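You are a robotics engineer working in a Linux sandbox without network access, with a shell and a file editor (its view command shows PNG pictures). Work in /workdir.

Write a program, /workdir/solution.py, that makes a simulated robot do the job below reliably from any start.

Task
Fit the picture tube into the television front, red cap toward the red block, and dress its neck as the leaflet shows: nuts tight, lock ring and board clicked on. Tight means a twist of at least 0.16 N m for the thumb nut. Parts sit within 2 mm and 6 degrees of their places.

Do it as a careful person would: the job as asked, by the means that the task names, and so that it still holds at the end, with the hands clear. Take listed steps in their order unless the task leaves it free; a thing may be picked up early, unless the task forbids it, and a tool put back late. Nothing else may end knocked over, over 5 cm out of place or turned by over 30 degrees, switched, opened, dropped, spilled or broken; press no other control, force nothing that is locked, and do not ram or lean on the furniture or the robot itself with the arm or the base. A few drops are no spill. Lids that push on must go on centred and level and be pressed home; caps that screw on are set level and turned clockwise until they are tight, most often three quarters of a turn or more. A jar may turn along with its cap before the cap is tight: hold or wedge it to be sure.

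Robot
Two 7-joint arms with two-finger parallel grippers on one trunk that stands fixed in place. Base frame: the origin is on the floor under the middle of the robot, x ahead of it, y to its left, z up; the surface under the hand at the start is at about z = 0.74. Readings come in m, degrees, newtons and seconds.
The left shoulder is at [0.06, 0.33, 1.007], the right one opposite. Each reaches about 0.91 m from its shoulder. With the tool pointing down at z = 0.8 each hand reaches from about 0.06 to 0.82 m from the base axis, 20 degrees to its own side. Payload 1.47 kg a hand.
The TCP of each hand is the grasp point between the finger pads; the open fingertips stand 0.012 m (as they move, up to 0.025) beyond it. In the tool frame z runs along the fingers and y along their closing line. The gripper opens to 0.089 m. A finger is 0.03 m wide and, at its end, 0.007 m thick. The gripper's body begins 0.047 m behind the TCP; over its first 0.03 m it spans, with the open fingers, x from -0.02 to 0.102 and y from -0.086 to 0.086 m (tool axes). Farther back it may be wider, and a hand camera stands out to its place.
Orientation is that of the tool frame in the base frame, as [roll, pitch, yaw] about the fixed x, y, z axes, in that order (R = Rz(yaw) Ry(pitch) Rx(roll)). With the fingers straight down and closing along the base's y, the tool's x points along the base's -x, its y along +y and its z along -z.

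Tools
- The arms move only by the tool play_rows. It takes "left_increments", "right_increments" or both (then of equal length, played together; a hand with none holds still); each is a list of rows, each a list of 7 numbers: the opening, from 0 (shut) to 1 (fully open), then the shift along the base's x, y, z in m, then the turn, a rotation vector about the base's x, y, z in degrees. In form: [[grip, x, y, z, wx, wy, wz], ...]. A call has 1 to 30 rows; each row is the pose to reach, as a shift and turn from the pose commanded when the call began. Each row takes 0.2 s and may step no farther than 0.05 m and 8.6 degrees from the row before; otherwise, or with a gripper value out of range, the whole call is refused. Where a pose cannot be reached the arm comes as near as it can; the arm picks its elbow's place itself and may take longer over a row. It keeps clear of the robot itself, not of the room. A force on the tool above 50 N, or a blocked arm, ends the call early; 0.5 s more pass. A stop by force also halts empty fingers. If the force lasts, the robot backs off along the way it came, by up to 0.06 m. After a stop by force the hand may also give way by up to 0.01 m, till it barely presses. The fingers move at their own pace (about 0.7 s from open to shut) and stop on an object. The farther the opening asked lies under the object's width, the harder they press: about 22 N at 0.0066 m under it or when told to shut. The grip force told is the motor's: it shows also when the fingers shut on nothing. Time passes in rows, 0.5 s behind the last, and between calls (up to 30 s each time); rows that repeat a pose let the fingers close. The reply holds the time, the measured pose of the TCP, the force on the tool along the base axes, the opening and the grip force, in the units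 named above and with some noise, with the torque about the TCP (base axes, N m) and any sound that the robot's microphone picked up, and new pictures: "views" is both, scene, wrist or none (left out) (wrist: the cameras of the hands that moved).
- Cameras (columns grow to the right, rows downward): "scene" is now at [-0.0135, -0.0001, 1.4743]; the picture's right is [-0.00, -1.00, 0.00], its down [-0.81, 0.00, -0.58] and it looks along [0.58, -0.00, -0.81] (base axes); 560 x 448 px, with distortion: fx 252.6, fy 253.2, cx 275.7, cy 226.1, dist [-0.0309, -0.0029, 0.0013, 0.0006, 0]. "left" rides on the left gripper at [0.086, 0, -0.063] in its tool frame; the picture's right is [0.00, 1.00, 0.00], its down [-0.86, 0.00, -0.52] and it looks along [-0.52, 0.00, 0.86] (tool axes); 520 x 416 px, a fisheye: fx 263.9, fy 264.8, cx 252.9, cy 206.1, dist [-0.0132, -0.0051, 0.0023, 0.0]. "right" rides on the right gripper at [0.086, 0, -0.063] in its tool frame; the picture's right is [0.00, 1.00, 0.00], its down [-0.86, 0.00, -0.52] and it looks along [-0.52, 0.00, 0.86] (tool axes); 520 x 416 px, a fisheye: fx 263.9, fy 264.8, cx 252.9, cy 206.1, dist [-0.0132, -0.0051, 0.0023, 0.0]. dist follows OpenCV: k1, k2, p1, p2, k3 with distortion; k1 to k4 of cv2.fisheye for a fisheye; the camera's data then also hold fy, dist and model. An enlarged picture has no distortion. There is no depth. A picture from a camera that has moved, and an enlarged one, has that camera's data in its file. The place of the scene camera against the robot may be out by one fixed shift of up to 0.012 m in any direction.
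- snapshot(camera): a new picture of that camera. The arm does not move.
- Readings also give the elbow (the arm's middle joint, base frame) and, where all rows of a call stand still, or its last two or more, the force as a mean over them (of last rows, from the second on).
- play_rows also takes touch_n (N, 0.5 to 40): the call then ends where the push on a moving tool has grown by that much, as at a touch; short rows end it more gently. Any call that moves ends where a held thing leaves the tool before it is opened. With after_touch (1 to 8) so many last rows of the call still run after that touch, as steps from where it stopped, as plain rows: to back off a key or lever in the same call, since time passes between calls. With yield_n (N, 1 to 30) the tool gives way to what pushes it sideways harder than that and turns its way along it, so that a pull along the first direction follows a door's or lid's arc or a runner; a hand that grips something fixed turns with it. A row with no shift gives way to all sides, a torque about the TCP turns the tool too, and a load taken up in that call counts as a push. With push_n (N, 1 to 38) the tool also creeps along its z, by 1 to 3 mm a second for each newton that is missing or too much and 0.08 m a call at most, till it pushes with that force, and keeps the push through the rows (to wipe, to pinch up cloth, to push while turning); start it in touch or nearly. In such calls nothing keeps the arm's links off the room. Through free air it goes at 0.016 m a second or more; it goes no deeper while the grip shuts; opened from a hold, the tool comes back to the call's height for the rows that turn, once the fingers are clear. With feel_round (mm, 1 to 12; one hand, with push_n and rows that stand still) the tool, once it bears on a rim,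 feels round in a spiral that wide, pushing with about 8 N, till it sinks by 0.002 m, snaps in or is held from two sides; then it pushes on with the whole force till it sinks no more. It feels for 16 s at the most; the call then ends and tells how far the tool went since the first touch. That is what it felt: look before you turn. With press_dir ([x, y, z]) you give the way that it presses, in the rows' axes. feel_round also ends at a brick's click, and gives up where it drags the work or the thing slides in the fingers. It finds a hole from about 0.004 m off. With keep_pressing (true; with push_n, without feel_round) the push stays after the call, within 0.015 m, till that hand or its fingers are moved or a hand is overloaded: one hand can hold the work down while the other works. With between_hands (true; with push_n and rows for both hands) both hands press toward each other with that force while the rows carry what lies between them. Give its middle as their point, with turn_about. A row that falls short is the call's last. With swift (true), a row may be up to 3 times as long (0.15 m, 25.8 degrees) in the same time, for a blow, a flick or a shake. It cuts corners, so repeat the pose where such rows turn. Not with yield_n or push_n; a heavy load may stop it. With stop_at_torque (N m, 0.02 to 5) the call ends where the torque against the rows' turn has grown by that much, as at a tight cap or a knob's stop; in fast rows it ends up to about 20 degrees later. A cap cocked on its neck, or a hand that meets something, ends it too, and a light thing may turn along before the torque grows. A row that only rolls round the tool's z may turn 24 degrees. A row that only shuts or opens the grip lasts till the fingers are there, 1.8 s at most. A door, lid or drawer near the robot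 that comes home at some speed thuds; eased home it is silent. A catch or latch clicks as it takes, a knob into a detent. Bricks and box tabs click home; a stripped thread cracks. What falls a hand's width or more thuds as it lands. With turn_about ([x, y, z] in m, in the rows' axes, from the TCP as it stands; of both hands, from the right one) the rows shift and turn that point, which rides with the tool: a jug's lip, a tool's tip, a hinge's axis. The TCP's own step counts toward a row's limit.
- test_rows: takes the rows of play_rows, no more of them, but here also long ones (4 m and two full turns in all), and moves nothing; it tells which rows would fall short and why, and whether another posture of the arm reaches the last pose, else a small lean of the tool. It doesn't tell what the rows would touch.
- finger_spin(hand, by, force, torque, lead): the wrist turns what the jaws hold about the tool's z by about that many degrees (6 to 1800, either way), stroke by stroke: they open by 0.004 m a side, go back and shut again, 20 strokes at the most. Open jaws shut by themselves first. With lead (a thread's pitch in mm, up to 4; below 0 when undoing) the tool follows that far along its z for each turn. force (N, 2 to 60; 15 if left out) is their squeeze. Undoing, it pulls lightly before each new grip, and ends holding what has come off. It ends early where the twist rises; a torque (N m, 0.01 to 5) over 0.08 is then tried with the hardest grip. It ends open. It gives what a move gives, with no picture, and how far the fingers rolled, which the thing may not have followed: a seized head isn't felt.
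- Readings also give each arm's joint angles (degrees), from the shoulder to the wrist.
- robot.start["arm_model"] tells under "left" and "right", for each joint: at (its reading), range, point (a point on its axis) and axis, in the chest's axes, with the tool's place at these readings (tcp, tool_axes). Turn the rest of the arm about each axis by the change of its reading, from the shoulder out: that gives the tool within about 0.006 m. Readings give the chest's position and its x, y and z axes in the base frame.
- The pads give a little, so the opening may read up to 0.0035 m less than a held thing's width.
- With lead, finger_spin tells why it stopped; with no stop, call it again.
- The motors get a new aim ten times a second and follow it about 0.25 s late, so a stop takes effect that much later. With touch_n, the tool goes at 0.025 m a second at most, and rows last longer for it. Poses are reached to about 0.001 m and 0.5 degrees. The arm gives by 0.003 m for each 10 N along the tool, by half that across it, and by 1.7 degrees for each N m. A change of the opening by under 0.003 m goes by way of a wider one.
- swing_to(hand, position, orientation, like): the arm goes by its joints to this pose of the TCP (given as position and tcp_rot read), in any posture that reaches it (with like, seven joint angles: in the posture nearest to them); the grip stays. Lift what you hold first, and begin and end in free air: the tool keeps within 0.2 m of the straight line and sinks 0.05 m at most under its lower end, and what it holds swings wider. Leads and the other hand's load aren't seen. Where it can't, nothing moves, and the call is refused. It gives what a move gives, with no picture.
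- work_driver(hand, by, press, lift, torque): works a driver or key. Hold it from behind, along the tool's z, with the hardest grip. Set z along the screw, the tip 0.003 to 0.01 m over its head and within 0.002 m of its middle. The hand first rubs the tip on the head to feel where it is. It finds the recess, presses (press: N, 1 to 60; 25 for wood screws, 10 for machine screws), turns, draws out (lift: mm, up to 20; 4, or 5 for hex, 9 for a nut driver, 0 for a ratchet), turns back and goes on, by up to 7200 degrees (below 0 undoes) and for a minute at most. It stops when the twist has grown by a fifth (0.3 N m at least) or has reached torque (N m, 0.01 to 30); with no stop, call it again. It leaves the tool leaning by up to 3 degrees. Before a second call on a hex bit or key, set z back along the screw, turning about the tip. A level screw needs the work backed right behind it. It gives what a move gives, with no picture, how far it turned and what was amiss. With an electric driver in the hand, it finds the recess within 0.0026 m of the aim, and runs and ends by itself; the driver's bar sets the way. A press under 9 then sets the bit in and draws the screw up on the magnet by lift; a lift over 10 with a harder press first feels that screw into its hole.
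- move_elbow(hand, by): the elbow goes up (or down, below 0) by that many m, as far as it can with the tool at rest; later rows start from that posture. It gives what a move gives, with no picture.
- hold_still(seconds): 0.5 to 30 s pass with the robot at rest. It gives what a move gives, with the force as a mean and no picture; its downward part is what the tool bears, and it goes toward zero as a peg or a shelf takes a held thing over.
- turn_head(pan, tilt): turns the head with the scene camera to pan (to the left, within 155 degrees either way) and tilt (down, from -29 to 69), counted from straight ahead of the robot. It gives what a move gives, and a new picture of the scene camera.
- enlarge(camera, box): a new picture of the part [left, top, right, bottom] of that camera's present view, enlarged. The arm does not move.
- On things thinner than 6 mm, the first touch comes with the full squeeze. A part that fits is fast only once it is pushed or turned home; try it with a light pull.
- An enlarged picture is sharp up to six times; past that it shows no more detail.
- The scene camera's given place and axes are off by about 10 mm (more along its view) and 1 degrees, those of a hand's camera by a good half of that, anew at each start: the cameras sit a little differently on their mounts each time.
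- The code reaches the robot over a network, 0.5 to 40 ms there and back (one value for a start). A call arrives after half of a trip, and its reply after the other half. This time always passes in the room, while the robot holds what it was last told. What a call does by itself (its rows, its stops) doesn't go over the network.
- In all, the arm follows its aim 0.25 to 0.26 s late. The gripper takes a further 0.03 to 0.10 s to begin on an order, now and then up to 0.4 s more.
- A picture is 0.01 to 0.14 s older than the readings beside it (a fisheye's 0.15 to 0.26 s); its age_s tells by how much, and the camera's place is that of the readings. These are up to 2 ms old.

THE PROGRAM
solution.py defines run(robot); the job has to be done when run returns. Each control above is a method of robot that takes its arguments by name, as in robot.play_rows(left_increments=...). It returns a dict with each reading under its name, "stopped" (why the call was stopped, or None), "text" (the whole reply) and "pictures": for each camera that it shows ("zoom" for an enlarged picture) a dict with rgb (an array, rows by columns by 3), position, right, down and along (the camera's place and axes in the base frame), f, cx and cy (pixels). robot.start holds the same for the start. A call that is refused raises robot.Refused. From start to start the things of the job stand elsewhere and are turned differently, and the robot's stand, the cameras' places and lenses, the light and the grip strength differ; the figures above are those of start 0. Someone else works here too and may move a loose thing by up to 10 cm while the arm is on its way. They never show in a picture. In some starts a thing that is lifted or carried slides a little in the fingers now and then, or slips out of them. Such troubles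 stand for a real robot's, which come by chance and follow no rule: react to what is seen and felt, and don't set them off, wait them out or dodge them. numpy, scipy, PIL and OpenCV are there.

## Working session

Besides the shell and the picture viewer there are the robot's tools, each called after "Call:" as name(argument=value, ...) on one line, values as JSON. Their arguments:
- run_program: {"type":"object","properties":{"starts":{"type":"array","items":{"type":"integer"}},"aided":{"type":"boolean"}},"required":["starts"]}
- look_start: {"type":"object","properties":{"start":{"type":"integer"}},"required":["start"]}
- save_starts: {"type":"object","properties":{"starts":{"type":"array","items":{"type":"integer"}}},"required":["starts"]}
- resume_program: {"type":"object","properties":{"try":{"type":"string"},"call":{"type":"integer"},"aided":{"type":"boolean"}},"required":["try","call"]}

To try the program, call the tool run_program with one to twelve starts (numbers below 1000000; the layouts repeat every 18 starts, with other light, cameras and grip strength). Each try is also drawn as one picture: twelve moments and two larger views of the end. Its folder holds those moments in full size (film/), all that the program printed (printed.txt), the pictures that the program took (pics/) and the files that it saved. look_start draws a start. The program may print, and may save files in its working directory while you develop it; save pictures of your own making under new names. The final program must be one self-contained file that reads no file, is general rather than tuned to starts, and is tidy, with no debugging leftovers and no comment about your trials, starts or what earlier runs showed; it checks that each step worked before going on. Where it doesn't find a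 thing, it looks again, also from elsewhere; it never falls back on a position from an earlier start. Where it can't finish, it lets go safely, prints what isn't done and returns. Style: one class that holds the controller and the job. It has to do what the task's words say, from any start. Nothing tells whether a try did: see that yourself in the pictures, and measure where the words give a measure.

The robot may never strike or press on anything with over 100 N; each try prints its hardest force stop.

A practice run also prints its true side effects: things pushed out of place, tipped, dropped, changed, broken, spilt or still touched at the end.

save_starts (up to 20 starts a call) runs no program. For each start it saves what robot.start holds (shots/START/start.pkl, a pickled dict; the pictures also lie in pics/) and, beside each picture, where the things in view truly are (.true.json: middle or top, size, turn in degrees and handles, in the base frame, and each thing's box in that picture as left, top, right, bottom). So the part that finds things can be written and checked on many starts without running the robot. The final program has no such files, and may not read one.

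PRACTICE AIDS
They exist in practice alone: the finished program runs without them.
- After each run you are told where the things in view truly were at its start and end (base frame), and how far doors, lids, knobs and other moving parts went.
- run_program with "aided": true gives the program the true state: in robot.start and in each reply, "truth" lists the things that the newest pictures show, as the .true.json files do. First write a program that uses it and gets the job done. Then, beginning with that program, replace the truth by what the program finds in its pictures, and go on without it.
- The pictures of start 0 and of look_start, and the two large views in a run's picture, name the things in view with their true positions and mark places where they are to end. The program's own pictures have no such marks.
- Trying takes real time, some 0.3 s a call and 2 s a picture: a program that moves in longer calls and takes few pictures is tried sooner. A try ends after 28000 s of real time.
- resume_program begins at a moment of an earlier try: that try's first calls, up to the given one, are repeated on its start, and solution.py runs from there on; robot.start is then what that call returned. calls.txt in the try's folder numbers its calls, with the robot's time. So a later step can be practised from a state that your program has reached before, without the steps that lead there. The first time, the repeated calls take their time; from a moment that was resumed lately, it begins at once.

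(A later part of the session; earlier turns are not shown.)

```bash
cd /workdir && cat src/30_see.py
```

```text
class TelevisionAssembler:
    """Controls both arms and carries out the leaflet."""

    def __init__(self, robot):
        self.robot = robot
        self.state = robot.start
        self.lens = dict(robot.start["pictures"])
        self.aim = {hand: self.tool(hand) for hand in HANDS}
        self.opening = dict.fromkeys(HANDS, FULL_OPENING)
        self.mount = {hand: inv(self.tool(hand)) @ camera_pose(self.lens[hand]) for hand in HANDS}
        self.stated_mount = dict(self.mount)
        self.shoulder = {hand: np.add(self.state["chest position"], [0.06, 0.33 * side, 0])
                         for hand, side in HANDS.items()}
        self.todo = list(STEPS)
        self.front = frame(z=TABLE)
        self.neck = np.zeros(3)
        self.mat = None
        self.scene_shift = np.zeros(3)
        self.loose, self.fitted, self.pegs, self.letdowns = [], [], [], []
        self.load = None
        self.busy = None
        self.clicked = False
        self.searches = 0

    # ---- Measuring parts in pictures

    def enlarge(self, camera, pose, points):
        """A sharp, undistorted picture of the points, by a camera that stands at pose."""
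        lens = self.lens[camera]
        local = apply(inv(pose), points)
        off_axis = norm(local[:, :2], axis=1)
        angle = np.arctan2(off_axis, local[:, 2])
        distance = angle if lens.get("model") == "fisheye" else np.tan(np.minimum(angle, 1.3))
        pixels = [lens["cx"], lens["cy"]] + lens["f"] * unit(local[:, :2]) * distance[:, None]
        size = np.array(np.shape(lens["rgb"])[1::-1])
        low, high = np.clip(pixels.min(0) - 4, 0, size), np.clip(pixels.max(0) + 4, 0, size)
        half = np.maximum((high - low) / 2, 44)
        middle = np.clip((low + high) / 2, half, size - half)
        box = [int(edge) for edge in (*(middle - half), *(middle + half))]
        return self.robot.enlarge(camera=camera, box=box)["pictures"]["zoom"]

    def photograph(self, hand, points, margin):
        """The hand camera's view of the points, with a margin (mm) round them."""
        tool = self.tool(hand)
        points = np.vstack([points + np.array([x, y, 0]) * margin * MM for x, y in CORNERS])
        picture = self.enlarge(hand, tool @ self.mount[hand], points)
        tool[:3, :3] = (camera_pose(picture) @ inv(self.stated_mount[hand]))[:3, :3]
        return SimpleNamespace(rgb=cv2.GaussianBlur(np.float32(picture["rgb"]), (0, 0), 0.8), focal=picture["f"],
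                               centre=np.array([picture["cx"], picture["cy"]]), pose=tool @ self.mount[hand],
                               tool=tool, opening=self.width(hand))

    def overview(self):
        """The whole workspace, put together from enlargements of the scene camera as if it looked straight down."""
        for hand in HANDS:
            self.park(hand)
        self.state = self.robot.turn_head(pan=0, tilt=55)
        stated = camera_pose(self.state["pictures"]["scene"])
        (near, far), (right, left) = WORKSPACE
        view = SimpleNamespace(pose=frame(*stated[:3, 3] + self.scene_shift, -90) @ FLIP, focal=760.0,
                               centre=np.zeros(2), tool=None)
        view.centre = -project(view, [far, left, TABLE])
        width, height = np.int32(project(view, [near, right, TABLE]))
        canvas = np.zeros((height, width, 3), np.uint8)
        to_ray = view.pose[:3, :3] @ inv([[view.focal, 0, view.centre[0]], [0, view.focal, view.centre[1]], [0, 0, 1]])
        for xs in pairwise(np.linspace(near, far, 3)):
            for ys in pairwise(np.linspace(right, left, 4)):
                tile = self.enlarge("scene", stated, np.array([[x, y, TABLE] for x in xs for y in ys]))
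                to_pixel = [[tile["f"], 0, tile["cx"]], [0, tile["f"], tile["cy"]], [0, 0, 1]] @ camera_pose(tile)[:3, :3].T
                cv2.warpPerspective(np.array(tile["rgb"], np.uint8), to_pixel @ to_ray, (width, height), canvas,
                                    cv2.INTER_LINEAR | cv2.WARP_INVERSE_MAP, cv2.BORDER_TRANSPARENT)
        view.rgb = np.float32(canvas)
        return view

    @staticmethod
    def hand_boxes(opening):
        """The hand as boxes in the tool frame (mm), two corners each; the fingers come first."""
        half = opening / 2
        finger = [[(-15, half, -30), (15, half + 8, 24)], [(-9, half, -30), (9, half + 15, 12)],
                  [(-16, half, -47), (16, half + 24, -14)], [(-10, 0, -100), (10, half + 42, -47)]]
        body = [[(-24, -42, -125), (24, 42, -47)], [(-56, -16, -125), (0, 16, -80)],
                [(0, -22, -125), (112, 22, -60)], [(-48, -48, -300), (48, 48, -135)]]
        return np.sort(np.vstack([finger, np.array(finger) * [1, -1, 1], body]), axis=1)

    def visible(self, view, points):
        """Which points lie in the picture and not behind a finger."""
        pixels = project(view, points)
        seen = ((pixels > 4) & (pixels < np.array(view.rgb.shape[1::-1]) - 5)).all(-1)
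        if view.tool is not None:
            eye = apply(inv(view.tool), view.pose[:3, 3]) / MM
            sight = apply(inv(view.tool), points) / MM - eye + 1e-9
            for low, high in self.hand_boxes(view.opening - 0.6)[:9]:
                ends = np.stack([(low - eye) / sight, (high - eye) / sight])
                enters, leaves = ends.min(0).max(-1), ends.max(0).min(-1)
                seen &= (enters > leaves) | (enters > 1) | (leaves < 0)
        return seen

    def contour(self, view, kind, pose, reach):
        """The points (m, in the part's frame) where a part shows a clear edge, their tangents, and which are on top."""
        eye = apply(inv(pose), view.pose[:3, 3]) / MM
        points, tangents, drop, rod = np.split(kind.edges, [3, 6, 7], axis=1)
        points = points + rod * unit(np.cross(tangents, eye - points))
        facing = (np.cross(tangents, UP) * unit(eye - points)).sum(1)
        wall = facing * drop[:, 0] * view.focal / norm(eye - points, axis=1)
        wide = wall > (0.7 if kind is SILHOUETTE else 1.5 * reach + 1)
        top = (wide & (kind is not SILHOUETTE)) | (wall < 0.7)
        points = np.vstack([points[top], (points - drop * UP)[wide]])
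        tangents = np.vstack([tangents[top], tangents[wide]])
        seen = self.visible(view, apply(pose, points * MM))
        sight = eye - points
        for radius, height in kind.solids:
            way = sight[:, :2] * ((height - points[:, 2]) / sight[:, 2])[:, None]
            along = np.clip(-(points[:, :2] * way).sum(1) / ((way ** 2).sum(1) + 1e-9), 0, 1)
            seen &= (norm(points[:, :2] + along[:, None] * way, axis=1) > radius) | (points[:, 2] > height - 0.5)
        return points[seen] * MM, tangents[seen], np.arange(len(points))[seen] < top.sum()

    def match(self, view, kind, pose, reach):
        """Pairs the contour with the edges that the picture shows within reach (pixels) of it."""
        points, tangents, on_top = self.contour(view, kind, pose, reach)
        if len(points) < 10:
            return None
        pixels = project(view, apply(pose, points))
        along = unit(project(view, apply(pose, points + 1e-4 * tangents)) - pixels)
        normals = along[:, ::-1] * [1, -1]
        steps = np.arange(-reach - 1, reach + 1.01, 0.5)
        across = pixels[:, None] + steps[:, None] * normals[:, None]
        profile = np.mean([sample(view.rgb, across + side * along[:, None]) for side in (-2, 0, 2)], axis=0)
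        slope = norm(profile[:, 2:] - profile[:, :-2], axis=2)
        peaks = (slope[:, 1:-1] > slope[:, :-2]) & (slope[:, 1:-1] >= slope[:, 2:])
        if kind.bright:
            peaks[on_top] &= (profile[on_top, 3:-1] - profile[on_top, 1:-3]).sum(2) > 0
        ranked = peaks * slope[:, 1:-1] * np.exp(-0.5 * (steps[2:-2] / reach) ** 2)
        best, rows = ranked.argmax(1), np.arange(len(points))
        before, peak, after = (slope[rows, best + k] for k in range(3))
        offset = steps[best + 2] + np.clip((before - after) / np.minimum(before - 2 * peak + after, -1e-6), -1, 1) / 4
        contrast = ranked.max(1) / (profile.mean((1, 2)) + 25)
        return SimpleNamespace(points=points, pixels=pixels + offset[:, None] * normals, normals=normals,
                               offset=offset, weight=np.clip((contrast - 0.03) / 0.1, 0, 1))

    @staticmethod
    def misfit(view, pose, pairs):
        return pairs.weight * ((project(view, apply(pose, pairs.points)) - pairs.pixels) * pairs.normals).sum(1)

    def fit(self, view, kind, pose, freedom, widen=1.0):
        """Draws a pose onto the edges in the picture. Returns it, and the share of the contour that agrees."""
        freedom = freedom * [1, 1, 1, 1, 1, kind.symmetry > 0]
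        pixel = norm(pose[:3, 3] - view.pose[:3, 3]) / view.focal / MM
        for reach in np.clip(np.array(kind.reaches) / pixel, 2, 10 if kind.paint else 40) * np.linspace(widen, 1, 5):
            pairs = self.match(view, kind, pose, reach)
            if pairs is None:
                return pose, 0.0
            pose = nudged(pose, solve(lambda change: self.misfit(view, nudged(pose, change), pairs) * 3 / reach, freedom))
        agreeing = np.abs(self.misfit(view, pose, pairs)) < pairs.weight * max(1.0, 0.25 / pixel)
        return pose, np.mean(agreeing & (pairs.weight > 0.2))

    def refine(self, view, kind, pose, freedom, tries):
        """The best of many fits, each begun a little off the best so far: parallel edges mislead a single one."""
        best = self.fit(view, kind, pose, freedom)
        size = np.repeat([2.0, min(5.0, 120 / kind.radius)], 3) * [1, 1, 1, 1, 1, kind.symmetry > 0]
        for index, jolt in enumerate(np.random.default_rng(0).normal(size=(tries, len(freedom)))):
            if best[1] > 0.92:
                break
            start = nudged(best[0] if index % 3 else pose, jolt @ unit(freedom) * size)
            widen = 2.5 if kind is COIL and index % 2 else 1.0
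            best = max(best, self.fit(view, kind, start, freedom, widen), key=lambda fit: fit[1])
        return self.fit(view, kind, best[0], freedom)

    @staticmethod
    def colours(rgb, whole):
        """Where a picture has each of the colours that parts are told by; the whole view sets the brightness."""
        tone = np.log(rgb + 10)
        red, blue = tone[..., 0] - tone[..., 1], tone[..., 2] - tone[..., 1]
        nearest = np.argmin([(red - hue[0]) ** 2 + (blue - hue[1]) ** 2 for hue in HUES.values()], axis=0)
        masks = {name: nearest == index for index, name in enumerate(HUES)}
        bright = rgb.max(-1) / (np.median(whole[::4, ::4].max(-1)) + 1)
        dark = (bright < 0.7) & (masks["grey"] | masks["mat"])
        return masks | {"dark": dark, "black": dark & masks["grey"] | (bright < 0.3), "pale": (bright > 0.6) & masks["grey"]}

    def scan(self, view, kind, pose, reach, turn, cell):
        """Scores every place within reach (mm) and turn (degrees) of a pose, by edge directions and colours.

        Returns the best score for each cell of a grid about the pose, and the turn that gave it.
        """
        cells, border = np.int32(np.broadcast_to(reach, 2) / cell), int((kind.radius + 8) / cell) + 3
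        steps = [np.arange(-count - border, count + border + 1) * cell for count in cells]
        grid = np.stack(np.meshgrid(*steps, 0.0, indexing="ij"), axis=-1)[:, :, 0]
        blur = 0.4 * cell * MM * view.focal / norm(pose[:3, 3] - view.pose[:3, 3])
        image = cv2.GaussianBlur(view.rgb, (0, 0), max(blur, 0.3))

        @cache
        def layer(height):
            points = apply(pose, (grid + height * UP) * MM)
            return sample(image, project(view, points)), self.visible(view, points)

        def soften(values, height):
            return cv2.GaussianBlur(np.float32(values * layer(height)[1]), (0, 0), 0.6)

        terms = []
        edges = kind.edges[kind.edges[:, 5] == 0]
        edges = edges[::max(1, len(edges) // 70)]
        edges[:, :3] += edges[:, 7:] * np.cross(edges[:, 3:6], UP)
        for height in np.unique(edges[:, 2]):
            dx, dy = np.gradient(np.log(layer(height)[0] + 20), axis=(0, 1))
            total = (dx ** 2 + dy ** 2).sum(-1) + 0.012
            maps = [soften(each.sum(-1) / total, height) for each in (dy ** 2 - dx ** 2, -2 * dx * dy)]
            terms.append((edges[edges[:, 2] == height], maps, 1 / len(edges)))
        for index, (name, rows) in enumerate(kind.paint):
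            maps = [soften(self.colours(layer(rows[0, 2])[0], view.rgb)[name], rows[0, 2])]
            terms.append((rows, maps, 1 / len(rows) / len(kind.paint)))
            if index == 0:
                around = arc(kind.radius + 8, 0, step=kind.radius / 2)
                terms.append((around, maps, -0.6 / len(around)))

        size = 2 * cells + 1
        best, turns = np.full(size, -1.0, np.float32), np.zeros(size)
        turn = min(turn, kind.symmetry / 2)
        for angle in np.linspace(-turn, turn, 1 + 2 * round(np.radians(turn) * kind.radius / cell / 1.5)):
            score, spin = np.zeros_like(best), frame(yaw=angle)
            for rows, maps, weight in terms:
                corners = np.rint(apply(spin, rows[:, :3])[:, :2] / cell).astype(int) + border
                doubled = 2 * (np.arctan2(rows[:, 4], rows[:, 3]) + np.radians(angle))
                gains = np.c_[np.cos(doubled), np.sin(doubled)] if len(maps) == 2 else np.ones((len(rows), 1))
                for (i, j), gain in zip(corners, np.float32(weight * gains)):
                    for values, factor in zip(maps, gain):
                        score += factor * values[i:i + size[0], j:j + size[1]]
            turns[score > best] = angle
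            best = np.maximum(best, score)
        return best, turns

    def detect(self, view, kind, pose, reach, turn=180, cell=None, count=1):
        """The likeliest places of a kind of part near a pose, best first, each with its score (up to 2)."""
        cell = cell or max(kind.radius / 24, np.max(reach) / 350)
        scores, turns = self.scan(view, kind, pose, reach, turn, cell)
        found = []
        for _ in range(count):
            i, j = np.unravel_index(scores.argmax(), scores.shape)
            x, y = (np.array([i, j]) - np.array(scores.shape) // 2) * cell * MM
            found.append((pose @ frame(x, y, 0, turns[i, j]), float(scores[i, j])))
            cv2.circle(scores, (int(j), int(i)), int(1.5 * kind.radius / cell), -1, -1)
        return found

    def measure(self, view, kind, guess, expected, least_share):
        """The pose of a part near a guess, or None. It keeps its height and slant unless the picture differs.

        Where the part is expected, as in the fingers or in its seat, a poorer view of it will do.
        The half-hidden rings on the neck merge with one another, so only a very good fit overrules theirs.
        """
        level = frame(*guess[:3, 3], heading(guess[:, 0]))
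        pose, score = self.detect(view, kind, *((guess, 9, 15) if expected else (level, 28, 180)))[0]
        if kind.radius > 40:
            pose, _ = self.detect(view, kind, pose, kind.radius / 12, 5, kind.radius / 80)[0]
        kept, kept_share = self.refine(view, kind, pose, LEVEL, 12)
        if expected:
            unmoved = self.fit(view, kind, guess, LEVEL)
            kept, kept_share = unmoved if unmoved[1] > kept_share - 0.03 else (kept, kept_share)
        free, free_share = self.refine(view, kind, kept, FREE, 90 if kind is COIL else 20)
        if kind.rest and free_share < 0.85:
            # At the wrong height the narrow tabs of a ring are easily missed, so its turn is searched for anew.
            again = self.refine(view, kind, self.detect(view, kind, free, 2, 45)[0][0], FREE, 20)
            free, free_share = max((free, free_share), again, key=lambda fit: fit[1])
        differs = abs((inv(kept) @ free)[2, 3]) > 0.8 * MM or tilt(inv(kept) @ free) > 45 / kind.radius
        needed = max(kept_share + 0.03, 0.8 if kind.rest and kind.solids else 0.0)
        pose, share = (free, free_share) if differs and free_share > needed else (kept, kept_share)
        self.note(view, kind, guess, score, kept, kept_share, free, free_share, pose)
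        recognised = score > (0.9 if kind.rest else 0.7) and share > least_share
        return pose if (share > 0.42 if expected else recognised) else None

    def look(self, hand, kind, guess, expected=False, least_share=0.5):
        """Takes a picture with the hand's camera and measures a part in it."""
        view = self.photograph(hand, apply(guess, kind.edges[:, :3] * MM), 9 if expected else 28)
        pose = self.measure(view, kind, guess, expected, least_share)
        return pose if expected or pose is None else self.orient(view, kind, pose)

    def orient(self, view, kind, pose):
        """The outlines of board and coil fit in several ways; the printed traces and the clip tell which is right."""
        step, clue = (90, self.traces) if kind is BOARD else (180 if kind is COIL else 360, self.wire_gap)
        return max((pose @ frame(yaw=yaw) for yaw in range(0, 360, step)), key=lambda way: clue(view, way))

    @staticmethod
    def wire_gap(view, pose):
        """How clearly the coil's black wire is broken where a pose has the clip."""
        across = np.array([[(x, y, 3.5) for y in range(41, 56)] for x in range(-10, 11, 2)]) * MM
        return sample(view.rgb, project(view, apply(pose, across))).max(-1).min(1).max()

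    @staticmethod
    def traces(view, pose):
        """How well the board's printed traces agree with a pose."""
        outward = np.cross(TRACES[:, 3:6], UP)
        points = TRACES[:, :3] + np.array([-0.7, 0.5])[:, None, None] * outward
        on, beside = np.log(sample(view.rgb, project(view, apply(pose, points * MM)))[..., 1] + 10)
        return np.clip(on - beside, -0.1, 0.1).mean()

    def stencil(self, view, thing):
        """A map of what in a view may belong to the thing: 1 in its own colours, down to -1 on bare mat or table."""
        masks = self.colours(view.rgb, view.rgb)
        own = np.any([masks[tint] for tint in thing.kind.tints], axis=0)
        green = view.rgb[..., 1] - view.rgb[..., 0]
        green = np.clip(green / max(5.0, np.median(np.r_[green[masks["mat"]], 0])) * 4 - 0.6, 0, 1)
        stencil = np.float32(np.select([own, masks["grey"] | masks["mat"]], [1, 0.7 - 1.7 * green], -0.2))
        for kind, pose in self.standing(thing):
            outline = apply(pose, kind.body * 1.05 * MM)
            if (apply(inv(view.pose), outline)[:, 2] > 0.05).all():
                hull = cv2.convexHull(np.int32(project(view, outline)))
                covered = cv2.fillConvexPoly(np.zeros(own.shape, np.uint8), hull, 1) > 0
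                limit = np.where(own, 0.2 if kind.tints & thing.kind.tints else 1, -0.2)
                stencil[covered] = np.minimum(stencil, limit)[covered]
        scale = MM * view.focal / norm(thing.pose[:3, 3] - view.pose[:3, 3])
        tone = cv2.GaussianBlur(np.log(view.rgb.mean(-1) + 20), (0, 0), 0.7 * scale)
        plain = np.uint8(masks["grey"] & (np.hypot(*np.gradient(tone)) * scale < 0.04))
        stencil[own & (cv2.morphologyEx(plain, cv2.MORPH_OPEN, disc(13 * scale)) > 0)] = -1
        stencil[[0, -1]] = stencil[:, [0, -1]] = -0.5
        return stencil

    def triangulate(self, views, thing):
        """The pose, upright or not, in which a thing best fits into its colours in all the views; or None.

        A crowd of random poses climbs toward better ones in ever finer steps, and the worse half drops out.
        """
        kind, random = thing.kind, np.random.default_rng(0)
        middle = kind.height / 2 * UP
        body = (random.permutation(kind.body)[:110] - middle) * MM
        stencils = [self.stencil(view, thing) for view in views]
        guess = apply(thing.pose, middle * MM)
        scales = [MM * view.focal / norm(guess - view.pose[:3, 3]) for view in views]
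        turns = Rotation.random(2048, random).as_matrix()
        places = guess + random.uniform(-1, 1, (len(turns), 3)) * [0.035, 0.035, 0.015]

        def rate(turns, places):
            points = body @ turns.transpose(0, 2, 1) + places[:, None]
            shown = 0.0
            for view, image in zip(views, maps):
                face_on = np.abs(turns[:, :, 2] @ unit(guess - view.pose[:3, 3])) if kind.rest else 1.0
                shown += sample(image, project(view, points)).mean(1) * np.minimum(1, 0.5 + face_on) / len(views)
            lowest = (points[..., 2].min(1) - self.front[2, 3]) / MM
            afloat = np.minimum(np.minimum(abs(lowest), abs(lowest + MAT)), 2) + 10 * np.maximum(0, -MAT - lowest)
            return shown - 0.005 * afloat - 1.5 * norm(places - guess, axis=1)

        for step in np.geomspace(5, 0.25, 7):
            maps = [cv2.GaussianBlur(cv2.dilate(stencil, disc((0.5 * step + 0.5) * scale)), (0, 0), 0.4 * step * scale)
                    for stencil, scale in zip(stencils, scales)]
            scores = rate(turns, places)
            for _ in range(int(12 + 8 / step)):
                jolts = random.normal(size=(2, len(turns), 3)) * step * random.choice([0.3, 1, 3], (2, len(turns), 1))
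                new_turns = Rotation.from_rotvec(jolts[0] / kind.radius).as_matrix() @ turns
                new_turns[random.random(len(turns)) < 0.1] *= [1, -1, -1]
                new_places = places + 0.5 * jolts[1] * MM
                new_scores = rate(new_turns, new_places)
                better = new_scores > scores
                turns[better], places[better], scores[better] = new_turns[better], new_places[better], new_scores[better]
            best = np.argsort(-scores)[:len(scores) // 2]
            turns, places, scores = turns[best], places[best], scores[best]
        pose = frame(*places[0])
        pose[:3, :3] = turns[0]
        pose = pose @ (FLIP if kind.rest and pose[2, 2] < 0 else np.eye(4)) @ frame(*-middle * MM)
        self.note_triangulation(views, thing, pose, scores[0])
        colour, patch = kind.paint[0]
        patch = apply(pose, patch[None, :, :3] * MM)
        coloured = np.mean([sample(stencil * self.colours(view.rgb, view.rgb)[colour], project(view, patch))
                            for stencil, view in zip(stencils, views)])
        self.note_coloured(coloured)
        return pose if scores[0] > 0.48 and coloured > 0.15 else None
```

```bash
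cd /workdir && cat src/40_move.py
```

```text
    # ---- Moving the hands

    def tool(self, hand):
        return frame(*self.state[f"{hand}_position"], *self.state[f"{hand}_tcp_rot"][::-1])

    def width(self, hand):
        return self.state[f"{hand}_grip_width"] / MM

    def play(self, hand, poses, **options):
        """Leads a hand through the poses. Returns why it stopped early, or None."""
        longest = np.array([49, 8.5]) * (3 if options.get("swift") else 1)
        poses = [pose for start, goal in pairwise([self.aim[hand], *poses])
                 for pose in ([goal] if all(gap(start, goal) < longest) else between(start, goal))]
        for first in range(0, len(poses), 30):
            batch, start = poses[first:first + 30], self.aim[hand]
            rows, turned = [], np.zeros(3)
            for pose in batch:
                turn = turn_vector(pose @ inv(start))
                turned = min(turn, turn - 360 * unit(turn), key=lambda each: norm(each - turned))
                rows.append(np.r_[self.opening[hand] / FULL_OPENING, pose[:3, 3] - start[:3, 3], turned].tolist())
            self.state = self.robot.play_rows(**{f"{hand}_increments": rows}, **options)
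            self.clicked |= any(sound in str(self.state.get("heard")) for sound in ("snap", "click"))
            distance, angle = gap(self.tool(hand), batch[-1])
            if self.state["stopped"] or distance > 10 or angle > 4:
                self.aim[hand] = self.tool(hand)
                return self.state["stopped"] or "the arm fell short"
            self.aim[hand] = batch[-1]
        return None

    def move(self, hand, goal, step=10.0, rest=0, **options):
        return self.play(hand, between(self.aim[hand], goal, step, 5.0) + [goal] * rest, **options)

    def set_grip(self, hand, opening):
        self.opening[hand] = min(opening, FULL_OPENING)
        self.play(hand, [self.aim[hand]] * (3 if opening == 0 else 1))

    def descend(self, hand, goals, force):
        """Goes slowly through the goals until the tool is pushed back with that force. Returns whether it was."""
        self.aim[hand] = self.tool(hand)
        last_stretch = shifted(goals[-1], z=min(0.006, (self.aim[hand][2, 3] - goals[-1][2, 3]) / 2))
        stops = [self.aim[hand], *goals[:-1], last_stretch]
        poses = [pose for start, goal in pairwise(stops) for pose in between(start, goal, 2.5, 2.0)]
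        return bool(self.play(hand, poses + between(last_stretch, goals[-1], 1.0) + [goals[-1]], touch_n=force))

    def rise(self, hand, height, step):
        """Lifts the tool to that height: straight up at first, then inward as far as the arm's reach demands."""
        start = self.aim[hand]
        lift = max(0.0, height - start[2, 3])
        middle, top = (self.within_reach(hand, shifted(start, z=share * lift), 5) for share in (0.6, 1.0))
        self.play(hand, between(start, middle, step)[:-1] + between(middle, top, step) + [top] * 2)

    def twist(self, hand, pose):
        """How far the camera's side is turned from facing away from the shoulder; the last joint follows this."""
        return wrap(heading(pose[:, 0]) - heading(pose[:3, 3] - self.shoulder[hand]))

    def spare_reach(self, hand, pose):
        """How much farther out (mm) the arm could hold this pose."""
        wrist = pose[:3, 3] - 0.247 * pose[:3, 2] - self.shoulder[hand]
        return (np.sqrt(max(0.649 ** 2 - wrist[2] ** 2, 0)) + 0.076 - norm(wrist[:2])) / MM

    def within_reach(self, hand, pose, spare=8.0):
        outward = unit(pose[:2, 3] - self.shoulder[hand][:2])
        return shifted(pose, *outward * min(0, self.spare_reach(hand, pose) - spare) * MM)

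    def standing(self, without):
        """The kind and pose of everything that stands on the table."""
        return ([(FRONT, self.front)] + [(thing.kind, thing.pose) for thing in self.loose if thing is not without]
                + [(kind, self.front @ seat) for kind, seat in self.fitted] + [(PEG, peg) for peg in self.pegs])

    def obstacles(self, without=None):
        """Points on all that stands on the table, but for the parts on the neck, which hold the next ones."""
        things = [(kind, pose) for kind, pose in self.standing(without) if not self.is_on_neck(pose)]
        shapes = [np.vstack([kind.edges[::3]] + [arc(radius, z, step=6) for radius, top in kind.solids
                                                 for z in np.arange(top, top / 2, -12)]) for kind, _ in things]
        return np.vstack([apply(pose, shape[:, :3] * MM) for shape, (_, pose) in zip(shapes, things)])

    def room(self, pose, boxes, obstacles):
        """The room (mm) that boxes in the tool frame leave to the obstacles, and to the leaflet behind the mat."""
        nearby = norm(obstacles[:, :2] - pose[:2, 3] + 0.12 * pose[:2, 2], axis=1) < 0.22
        local = apply(inv(pose), obstacles[nearby]) / MM
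        outside = np.maximum(boxes[:, :1] - local, local - boxes[:, 1:])
        distance = norm(np.maximum(outside, 0), axis=-1) + np.minimum(outside.max(-1), 0)
        corners = apply(pose, np.stack([boxes[:, pick, range(3)] for pick in product((0, 1), repeat=3)]) * MM)
        height = corners[..., 2] - self.front[2, 3]
        behind = np.maximum(self.mat[:, 0].max() + 0.02 + 0.25 * height - corners[..., 0], height - 0.28)
        return distance.min(initial=100), behind.min() / MM

    def park(self, hand):
        home = frame(0.3, 0.47 * HANDS[hand], TABLE + 0.33) @ FLIP
        if gap(self.aim[hand], home)[0] > 20:
            self.travel(hand, home)

    def lift_elbow(self, hand):
        """Brings up an elbow that has swung aside, toward the walls and the ends of the joints."""
        if abs(self.state[f"{hand}_joint angles"][4]) > 22 and tilt(self.aim[hand]) < STEEP:
            self.state = self.robot.move_elbow(hand=hand, by=0.3)

    def travel(self, hand, goal):
        """Goes up, across at a height that clears everything, and down to the goal. Returns why it stopped."""
        self.lift_elbow(hand)
        start = self.aim[hand]
        wrist = self.state[f"{hand}_joint angles"][6] * HANDS[hand]
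        bearing = [heading(pose[:3, 3] - self.shoulder[hand]) for pose in (start, goal)]
        spin = self.twist(hand, goal) - wrist - wrap(self.twist(hand, start) - wrist) + bearing[1] - bearing[0]
        boxes = self.hand_boxes(max(self.opening[hand], self.width(hand)))
        if self.load and self.load.hand == hand:
            shape = self.load.thing.kind.edges[:, :3]
            points = apply(self.load.pose, np.vstack([shape, shape * [1, 1, 0]]) * MM) / MM
            boxes = np.vstack([boxes, [[points.min(0), points.max(0)]]])
        obstacles = self.obstacles(self.load and self.load.thing)
        ends = [frame(*pose[:3, 3] + 0.04 * UP, heading(pose[:, 0])) @ FLIP if tilt(pose) > STEEP else pose
                for pose in (start, goal)]
        lowest = max(pose[2, 3] for pose in ends)
        for height in np.arange(lowest, max(lowest, TABLE + 0.33) + 0.02, 0.02):
            up, over = (self.within_reach(hand, shifted(pose, z=height - pose[2, 3])) for pose in ends)
            across = [self.within_reach(hand, pose) for pose in between(up, over, spin=spin)]
            if self.mat is None or all(min(self.room(pose, boxes, obstacles)) > 16 for pose in across):
                break
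        rise = between(start, up, 25.0) if gap(start, up)[0] > 2 else []
        if tilt(start) > STEEP:
            return self.play(hand, rise + [up]) or self.travel(hand, goal)
        sink = between(over, goal, 25.0) if gap(over, goal)[0] > 2 else []
        return self.play(hand, rise + across + sink + [goal] * 3)

    def go(self, hand, goal):
        """Takes a hand to the goal, with the other one out of its way."""
        for other in HANDS.keys() - {hand}:
            self.park(other)
        self.busy = hand
        return self.travel(hand, goal)

    # ---- Choosing hand and grip

    @staticmethod
    def grip(kind, yaw, lean):
        """The pose of the tool in the frame of the part that it holds."""
        return frame(*np.array(kind.hold) * MM, yaw, lean) @ frame(z=finger_length(kind.width) * MM) @ FLIP

    @staticmethod
    def fingertips(pose, kind):
        """The height of the lowest corner of the fingertips when they are shut on a part."""
        corners = [(15 * x, (kind.width / 2 + 7) * y, finger_length(kind.width)) for x, y in CORNERS]
        return apply(pose, np.array(corners) * MM)[:, 2].min()

    def can_lean(self, hand, pose):
        """Whether a steep pose keeps the wrist bent, over the mat, and the forearm away from the neck."""
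        wrist = pose[:2, 3] - 0.247 * pose[:2, 2]
        arm = wrist - self.shoulder[hand][:2]
        return (norm(arm) > 0.3 and pose[:2, 2] @ unit(arm) < 2 * (norm(arm) - 0.27) and self.inside_mat(wrist) > -0.06
                and norm(wrist - 0.06 * unit(arm) - self.front[:2, 3]) > 0.22 * np.sin(np.radians(tilt(pose))))

    def strain(self, hand, pose, boxes, obstacles, least_room):
        """How awkward a pose is: infinite if the arm cannot hold it, or with less than least_room (mm)."""
        spare, twist = self.spare_reach(hand, pose), abs(self.twist(hand, pose))
        if spare < 8 or twist > 150 or tilt(pose) > STEEP and not self.can_lean(hand, pose):
            return np.inf
        room, behind = self.room(pose, boxes, obstacles)
        if room < least_room:
            return np.inf
        return max(0, 35 - spare) / 15 + (twist / 130) ** 4 + max(0, 14 - room) / 3 + max(0, 10 - behind) / 15

    def best_move(self, thing, start, goals, lift):
        """The easiest way for one hand to take a thing from start to one of the goals, coming from lift (mm) above."""
        kind, obstacles = thing.kind, self.obstacles(thing)
        boxes = self.hand_boxes(kind.width + 16)
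        best = SimpleNamespace(cost=np.inf)
        for lean, hand, yaw in product(kind.leans, HANDS, kind.yaws):
            grip = self.grip(kind, yaw, lean)
            turn = abs(self.twist(hand, start @ grip) - self.twist(hand, self.aim[hand]))
            cost = abs(lean) / 8 + max(0, abs(lean) - 14) + turn / 500 + 0.5 * (hand != self.busy)
            if cost < best.cost:
                cost += self.strain(hand, start @ grip, boxes, obstacles, -np.inf)
            for index, goal in enumerate(goals):
                spare = self.spare_reach(hand, shifted(goal @ grip, z=lift * MM)) + kind.play
                if cost < best.cost and spare > 5:
                    total = (cost + max(0, 20 - spare) / 8 + self.strain(hand, goal @ grip, boxes, obstacles, 0)
                             + abs(self.twist(hand, goal @ grip) - self.twist(hand, start @ grip)) / 500)
                    if total < best.cost:
                        best = SimpleNamespace(cost=total, hand=hand, grip=grip, goal=goal, index=index)
        return best

    def inside_mat(self, place):
        return cv2.pointPolygonTest(np.float32(self.mat), place.tolist(), True)

    def out_of_bounds(self, pose):
        """Whether a pose lies before the mat, where the table ends, or behind it at the leaflet with its pictures."""
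        ahead, aside = pose[:2, 3] - self.mat.mean(0)
        return (pose[0, 3] < self.mat[:, 0].min() - 0.01
                or ahead > 0 and abs(aside) < 0.3 and self.inside_mat(pose[:2, 3]) < -0.005)

    def on_mat(self, kind, place):
        """Whether a part would lie flat on the mat there, clear of the television."""
        return bool(self.inside_mat(place) > (0.5 * kind.radius + 10) * MM and norm(place - self.front[:2, 3]) > 0.12
                    and not self.in_front(frame(*place)))

    def free_spots(self, thing, near):
        """Poses in which a thing could be set down on the mat, nearest first."""
        kind, obstacles = thing.kind, self.obstacles(thing)[:, :2]
        places = np.array(list(product(*(np.arange(low, high, 0.025) for low, high in zip(self.mat.min(0), self.mat.max(0))))))
        for place in sorted(places, key=lambda place: norm(place - near)):
            nearby = obstacles[norm(obstacles - place, axis=1) < (kind.radius + 30) * MM]
            if self.on_mat(kind, place) and (norm(nearby - place, axis=1) > 0.045).all():
                for yaw in range(0, kind.fits, 45):
                    spot = frame(*place, self.front[2, 3], yaw)
                    outline = apply(spot, kind.edges[::4, :3] * MM)[:, None, :2]
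                    if norm(outline - nearby, axis=-1).min(initial=1) > 0.015:
                        yield spot

    def plan(self, thing, seats):
        """How to move a thing to one of its seats, or else to a spot from which that can be done; or None."""
        lift = thing.kind.entry + HOVER - thing.kind.drop - seats[0][2, 3] / MM
        goals = [shifted(self.front @ seat, z=thing.kind.drop * MM) for seat in seats]
        direct, moves = self.best_move(thing, thing.pose, goals, lift), []
        if direct.cost < np.inf:
            direct.seat = seats[direct.index]
            moves.append(direct)
        for spot in islice(self.free_spots(thing, self.front[:2, 3] * [0.7, 0.5]), 600):
            if direct.cost < 12 or len(moves) == 25:
                break
            move = self.best_move(thing, thing.pose, [spot], HOVER)
            if move.cost < np.inf:
                move.cost, move.seat = move.cost + self.best_move(thing, spot, goals, lift).cost, None
                moves += [move] if move.cost < np.inf else []
        return min(moves, key=lambda move: move.cost, default=None)

    def footing(self, thing, tool, lean):
        """The spot that a thing gripped askew would stand on once the hand has that lean, in the tool frame.

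        Also returns how far (mm) it would fall there, because the fingertips touch down first.
        """
        kind, leaning = thing.kind, frame(pitch=lean) @ FLIP
        carried = leaning @ inv(tool) @ thing.pose
        lowest = apply(carried, kind.body * MM)[:, 2].min()
        fall = max(0.0, lowest - self.fingertips(leaning, kind))
        return inv(leaning) @ frame(*apply(carried, kind.waist * MM * UP)[:2], lowest - fall), fall / MM

    def plan_righting(self, thing, tried, least_room):
        """A grip on a thing that lies askew, and the lean of the hand that then has it upright; or None.

        What one turn cannot set on its foot is laid on its side first.
        """
        kind, obstacles, axis = thing.kind, self.obstacles(thing), thing.pose[:3, 2]
        body, waist = apply(thing.pose, kind.body * MM), apply(thing.pose, kind.waist * MM * UP)
        girth = body[np.abs(kind.body[:, 2] - kind.waist) < 10] - waist
        off_mat = body[:, 2].min() < self.front[2, 3] - MAT / 2 * MM
        ground = self.front[2, 3] + (0.6 + 3.2 * self.in_front(thing.pose) - MAT * off_mat) * MM
        best = SimpleNamespace(cost=np.inf)
        for lean, yaw in product((0, 15, 30, -15, -30), range(0, 360, 10)):
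            stand = frame(*waist, yaw, lean) @ FLIP
            x, skew, z = axis @ stand[:3, :3]
            wanted = wrap(heading((-z, -x)) + np.array([0, 90, -90]))
            ends = np.clip(wanted, -62, 30)
            shortfall = np.abs(wanted - ends) / (12 if kind.rest else 4)
            efforts = np.where(shortfall < 4, shortfall + np.abs(ends) / 60 + [0, 15, 15], np.inf)
            width, end = 2 * np.abs(girth @ stand[:3, 1]).max() / MM, ends[efforts.argmin()]
            effort = (efforts.min() + 10 * abs(skew) + abs(lean) / 30 + (width - kind.width) / 6
                      + sum(5 for other in tried if gap(stand, other)[1] < 15))
            if abs(skew) > 0.18 or effort > best.cost:
                continue
            boxes = np.vstack([self.hand_boxes(width), self.hand_boxes(width + 10)])
            for aside, depth in product((0, -4, 4, -8, 8), (8, 5, 3, 1)):
                tool = stand @ frame(aside * MM, 0, (depth - finger_length(width)) * MM)
                tool = shifted(tool, z=max(0.0, ground - self.fingertips(tool, kind)))
                across, _, beyond = apply(inv(tool), waist) / MM
                overlap = finger_length(width) - beyond
                cost = effort + (across / 7) ** 2 + 5 / max(overlap + 1, 0.1) + self.footing(thing, tool, end)[1] / 4
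                for hand in HANDS:
                    total = cost + self.strain(hand, tool, boxes, obstacles, least_room) if cost < best.cost else np.inf
                    if total < best.cost and overlap > 0:
                        best = SimpleNamespace(cost=total, hand=hand, tool=tool, width=width, lean=end)
        return best if best.cost < np.inf else None
```

```bash
cd /workdir && sed -n 1,270p src/50_job.py
```

```text
    # ---- Finding the things

    def set_up(self):
        """Finds the mat, the front and the loose parts, then each hand camera's true place on its mount."""
        for _ in range(4):
            view = self.overview()
            self.mat = self.outline_mat(view)
            fronts = [] if self.mat is None else self.search([self.whole_mat(view)], FRONT, 1)
            if not fronts:
                continue
            self.front = seen = fronts[0].pose
            for kind in {kind.name: kind for kind, _ in STEPS}.values():
                self.survey([self.whole_mat(view)], kind)
            if self.calibrate("right"):
                shift = (self.front - seen)[:3, 3]
                self.scene_shift += shift
                self.mat += shift[:2]
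                for thing in self.loose:
                    thing.pose = shifted(thing.pose, *shift)
                if self.calibrate("left"):
                    return
        raise RuntimeError("the cameras give no clear view of the television front on its mat")

    def outline_mat(self, view):
        """The four corners of the mat, or None."""
        mask = cv2.morphologyEx(np.uint8(self.colours(view.rgb, view.rgb)["mat"]), cv2.MORPH_OPEN, np.ones((7, 7)))
        outlines = cv2.findContours(mask, cv2.RETR_EXTERNAL, cv2.CHAIN_APPROX_SIMPLE)[0]
        if not outlines:
            return None
        pixels = cv2.boxPoints(cv2.minAreaRect(max(outlines, key=cv2.contourArea)))
        rays = np.c_[pixels - view.centre, np.full(4, view.focal)] * (view.pose[2, 3] - TABLE) / view.focal
        return apply(view.pose, rays)[:, :2]

    def whole_mat(self, view):
        """An area to search: a view, the middle of what it shows, and how far (mm) that extends."""
        return view, self.mat.mean(0), np.ptp(self.mat, axis=0) / 2 / MM + 120

    def sweep(self):
        """Looks over the mat and its surroundings with the hands' cameras. Returns the areas seen."""
        (near, right), (far, left) = self.mat.min(0), self.mat.max(0)
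        areas = []
        for y, x in product(np.linspace(right + 0.04, left - 0.04, 5), (near + 0.06, far - 0.06)):
            hand = "left" if y > 0 else "right"
            middle = np.array([x, y, self.front[2, 3]])
            self.opening[hand] = FULL_OPENING
            self.go(hand, self.within_reach(hand, frame(*middle + 0.28 * UP, heading(middle - self.shoulder[hand])) @ FLIP))
            areas.append((self.photograph(hand, middle, 170), middle[:2], 150))
        return areas

    def search(self, areas, kind, count):
        """Up to count loose parts of a kind that the areas show. Places that were a letdown before rank lower."""
        hits, things = [], []
        doubts = [(self.front @ seat, 2.0) for fitted, seat in self.fitted if fitted is kind]
        doubts += [(pose, 0.25) for other, pose in self.letdowns if other is kind]
        doubts += [(peg, 0.7) for peg in self.pegs if kind is LOCK]
        for (view, middle, reach), shape in product(areas, [kind] + [YOKE_ON_SIDE] * (kind is YOKE)):
            level = frame(*middle, self.front[2, 3] + kind.rest * MM)
            for pose, score in self.detect(view, shape, level, reach, count=count + len(doubts) + 8):
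                score -= sum(doubt for place, doubt in doubts
                             if norm(project(view, pose[:3, 3]) - project(view, place[:3, 3])) < 18)
                if not self.out_of_bounds(pose):
                    hits.append((self.orient(view, kind, pose), score))
        self.note_search(view, kind, sorted(hits, key=lambda hit: -hit[1]))
        for pose, score in sorted(hits, key=lambda hit: -hit[1]):
            if score > (0.55 if kind.tints else 0.8) and all(gap(pose, thing.pose)[0] > 1.5 * kind.radius for thing in things):
                things.append(SimpleNamespace(kind=kind, pose=pose, upright=False))
        return things[:count]

    def survey(self, areas, kind):
        self.loose = [thing for thing in self.loose if thing.kind is not kind]
        self.loose += self.search(areas, kind, sum(other is kind for other, _ in self.todo))

    def find(self, kind):
        """A loose part of that kind. If none is known, the scene camera and the hands' cameras search by turns."""
        while not any(thing.kind is kind for thing in self.loose):
            if self.searches == 7:
                raise RuntimeError(f"the {kind.name} is not to be found within reach")
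            self.survey(self.sweep() if self.searches % 3 == 2 else [self.whole_mat(self.overview())], kind)
            self.searches += 1
        return next(thing for thing in self.loose if thing.kind is kind)

    def forget(self, thing):
        self.loose = [other for other in self.loose if other is not thing]

    def lose(self, thing):
        """Gives up what is known of a thing and its like, so that they are searched for afresh."""
        self.loose = [other for other in self.loose if other.kind is not thing.kind]

    def locate(self, thing):
        """Looks at a thing from three sides, from above all that stands. Returns its pose, however it lies, or None."""
        place, views = np.r_[thing.pose[:2, 3], self.front[2, 3]], []
        hand = min(HANDS, key=lambda hand: abs(norm(place - self.shoulder[hand]) - 0.45))
        self.opening[hand] = FULL_OPENING
        for twist in (-115, 0, 115):
            stand = frame(*place, heading(place - self.shoulder[hand]) + twist) @ frame(0.06, 0, 0.24) @ FLIP
            self.go(hand, self.within_reach(hand, stand))
            self.play(hand, [self.aim[hand]] * 2)
            views.append(self.photograph(hand, place + np.outer((0, 0.03), UP), thing.kind.height + 50))
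        return self.triangulate(views, thing)

    def calibrate(self, hand):
        """Looks at the front from several sides and solves for the camera's mount and the front's pose together.

        Returns whether the views agree.
        """
        sightings, guess = [], self.front
        for twist, lean, roll, aside in CALIBRATION_VIEWS:
            stand = frame(*guess[:3, 3], heading(guess[:3, 3] - self.shoulder[hand]) + twist, lean, roll)
            self.go(hand, self.within_reach(hand, stand @ frame(0, aside * MM, 0.24) @ FLIP, 20))
            self.play(hand, [self.aim[hand]] * 2)
            reach = 15 if sightings else 45
            view = self.photograph(hand, apply(guess, FRONT.edges[:, :3] * MM), reach)
            greens = 3 * np.maximum(view.rgb[..., [1, 1, 1]] - view.rgb[..., :1], 0)
            pose = self.detect(view, FRONT, guess, reach + 15)[0][0]
            pose = self.fit(SimpleNamespace(**vars(view) | {"rgb": greens}), SILHOUETTE, pose, FREE)[0]
            pose, share = self.fit(view, FRONT, pose, FREE)
            self.note(view, FRONT, guess, 0, pose, share, pose, share, pose)
            if share > 0.75:
                sightings.append((view, self.match(view, FRONT, pose, 2)))
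                guess = frame(*pose[:3, 3], heading(pose[:, 0]))
        if len(sightings) < len(CALIBRATION_VIEWS) - 1:
            return False

        def mounted(change):
            return nudged(self.mount[hand], change[:6])

        def errors(change):
            return 3 * np.concatenate([
                self.misfit(view, view.pose @ inv(view.tool @ mounted(change)) @ nudged(guess, change[6:]), pairs)
                for view, pairs in sightings])

        change = solve(errors, np.diag([10, 10, 10, 1, 1, 1, 20, 20, 10, 0, 0, 5.0]), 15)
        self.note_calibration(hand, change, errors(change) / 3, nudged(guess, change[6:]))
        if np.mean(np.abs(errors(change)) < 3) < 0.85:
            return False
        self.mount[hand], self.front = mounted(change), nudged(guess, change[6:])
        return True

    def track_front(self, hand, near=(0, 0)):
        """Measures the front anew by the stretch of its rim near a place in it: it slides easily.

        The rim shows several parallel edges, so the fit is begun from places an edge's width apart.
        """
        rim = RIM.edges[norm(RIM.edges[:, :2] - near, axis=1) < 135, :3]
        for reach, turn, least_share, lift in ((12, 8, 0.66, 0), (110, 45, 0.55, 0), (110, 45, 0.5, 0.07)):
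            if lift:
                self.rise(hand, self.aim[hand][2, 3] + lift, 10.0)
            view = self.photograph(hand, apply(self.front, rim * MM), reach)
            starts = [self.front, self.detect(view, RIM, self.front, reach, turn, max(1.6, reach / 40))[0][0]]
            fits = [self.fit(view, RIM, start @ frame(x * MM, y * MM), LEVEL)
                    for start in starts for x, y in product((-2.5, 0, 2.5), repeat=2)]
            pose, share = max(fits, key=lambda fit: fit[1] - min(0.1, 0.02 * gap(fit[0], self.front)[0]))
            self.note(view, RIM, self.front, 0, pose, share, pose, share, pose)
            if share > least_share:
                self.front = self.fit(view, RIM, pose, LEVEL)[0]
                return view
        raise RuntimeError("the television front is not to be seen")

    def measure_neck(self, hand):
        """Finds where the tube stands in the front; its ears have some play on the studs."""
        seat, offsets = self.fitted[0][1], []
        for twist in (-45, 45):
            yaw = heading(self.front[:3, 3] - self.shoulder[hand]) + twist
            self.go(hand, self.within_reach(hand, frame(*self.front[:3, 3] + 0.235 * UP, yaw) @ FLIP))
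            view = self.track_front(hand)
            tube, share = self.fit(view, TUBE, self.front @ seat, LEVEL)
            offsets += [(inv(self.front @ seat) @ tube)[:3, 3] / MM] if share > 0.4 else []
        if not offsets:
            raise RuntimeError("the tube is not to be seen in the front")
        self.note_neck(offsets)
        self.neck = np.mean(offsets, axis=0)

    # ---- Handling a part

    def in_front(self, pose):
        return all(np.abs((inv(self.front) @ pose)[:2, 3]) < [0.105, 0.0875])

    def is_on_neck(self, pose):
        return pose[2, 3] > self.front[2, 3] + 0.06 and norm(pose[:2, 3] - self.front[:2, 3]) < 0.012

    def clear_height(self, pose):
        """How high (m) fingertips or a load must be to pass over the neck, if the pose is that of a part near it."""
        around_neck = self.fitted and norm(pose[:2, 3] - self.front[:2, 3]) < 0.05
        return self.front[2, 3] + (NECK_TOP + 12) * MM if around_neck else 0.0

    def above(self, thing, hand, grip):
        """The pose from which the hand sees a thing well, with the fingertips over it and over the neck it is on."""
        kind = thing.kind
        top = max(thing.pose[2, 3] + (kind.height + kind.standoff) * MM, self.clear_height(thing.pose))
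        return self.within_reach(hand, shifted(thing.pose @ grip, z=top - thing.pose[2, 3] - kind.hold[2] * MM))

    def approach(self, thing, seats):
        """Brings a hand over a thing and measures it there.

        Returns the planned move, or None if the thing is not there or may not be standing on its foot.
        """
        kind, seen_by = thing.kind, None
        threaded = self.is_on_neck(thing.pose)
        doubtful = kind.tints and not thing.upright and not threaded
        for _ in range(4):
            move = None if doubtful and not self.on_mat(kind, thing.pose[:2, 3]) else self.plan(thing, seats)
            if move is None:
                break
            above = self.above(thing, move.hand, move.grip)
            distance, angle = gap(self.aim[move.hand], above)
            if seen_by == move.hand and distance < 22 and angle < 25:
                return move
            self.opening[move.hand] = kind.width + 16
            self.go(move.hand, above)
            if threaded:
                return move
            pose = self.look(move.hand, kind, thing.pose, least_share=0.8 if doubtful else 0.5)
            if pose is None or doubtful and tilt(pose) > 7:
                break
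            thing.pose, seen_by, self.searches = pose, move.hand, 0
        return None

    def holds(self, hand, kind):
        return -4 < self.width(hand) - kind.width < 2.5

    def pick(self, thing, move):
        """Grips a thing and lifts it clear. Returns whether it is in the hand."""
        hand, kind, foot = move.hand, thing.kind, thing.pose[2, 3]
        goal, above = thing.pose @ move.grip, self.above(thing, hand, move.grip)
        ground = foot if self.in_front(thing.pose) else min(foot, self.front[2, 3])
        goal = shifted(goal, z=max(0.0, ground + 0.6 * MM - self.fingertips(goal, kind)))
        over = shifted(goal, z=(kind.height - kind.hold[2] + 1) * MM)
        if kind.rest and abs(foot - self.front[2, 3] - kind.rest * MM) < 2 * MM and not self.in_front(thing.pose):
            peg = shifted(thing.pose, z=-kind.rest * MM)
            self.pegs += [peg] * all(gap(peg, other)[0] > 30 for other in self.pegs)
        thing.upright = False
        self.move(hand, above)
        if not self.move(hand, shifted(over, z=3 * MM), 5.0, rest=1, touch_n=8.0):
            self.descend(hand, [over, goal], 4.0)
        if gap(self.tool(hand), goal)[0] < 2.5:
            self.set_grip(hand, 0)
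            if kind.rest:
                # The finger that touches first tips a flat ring; once it is centred, both touch together.
                self.set_grip(hand, kind.width + 5)
                self.set_grip(hand, 0)
            if self.holds(hand, kind):
                self.load = SimpleNamespace(hand=hand, thing=thing, grip=move.grip, pose=inv(move.grip))
                self.load.pose[[0, 2], 3] = (inv(self.tool(hand)) @ thing.pose)[[0, 2], 3]
                self.rise(hand, goal[2, 3] + max(0.035, self.clear_height(thing.pose) - foot), 6.0)
                if self.holds(hand, kind):
                    return True
        self.release(hand, kind, above[2, 3])
        return False

    def release(self, hand, kind, height):
        self.load = None
        self.set_grip(hand, max(kind.width, self.width(hand)) + 16)
        self.rise(hand, height, 12.0)

    def check_load(self):
        """Measures how the part sits in the fingers. Returns whether it is there, and not too far askew."""
        hand, kind = self.load.hand, self.load.thing.kind
        tool = self.tool(hand)
        pose = self.look(hand, kind, tool @ self.load.pose, expected=True) if self.holds(hand, kind) else None
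        if pose is None:
            return False
        self.note_load(self.load.pose, inv(tool) @ pose)
        self.load.pose = inv(tool) @ pose
        return tilt(self.load.pose @ self.load.grip) < (15 if any(kind.leans) else 7)

    def set_down(self, spot=None):
        """Puts the load down at the spot, or else at a free one near where it was."""
        hand, thing, grip = self.load.hand, self.load.thing, inv(self.load.pose)
        kind, obstacles = thing.kind, self.obstacles(thing)
```

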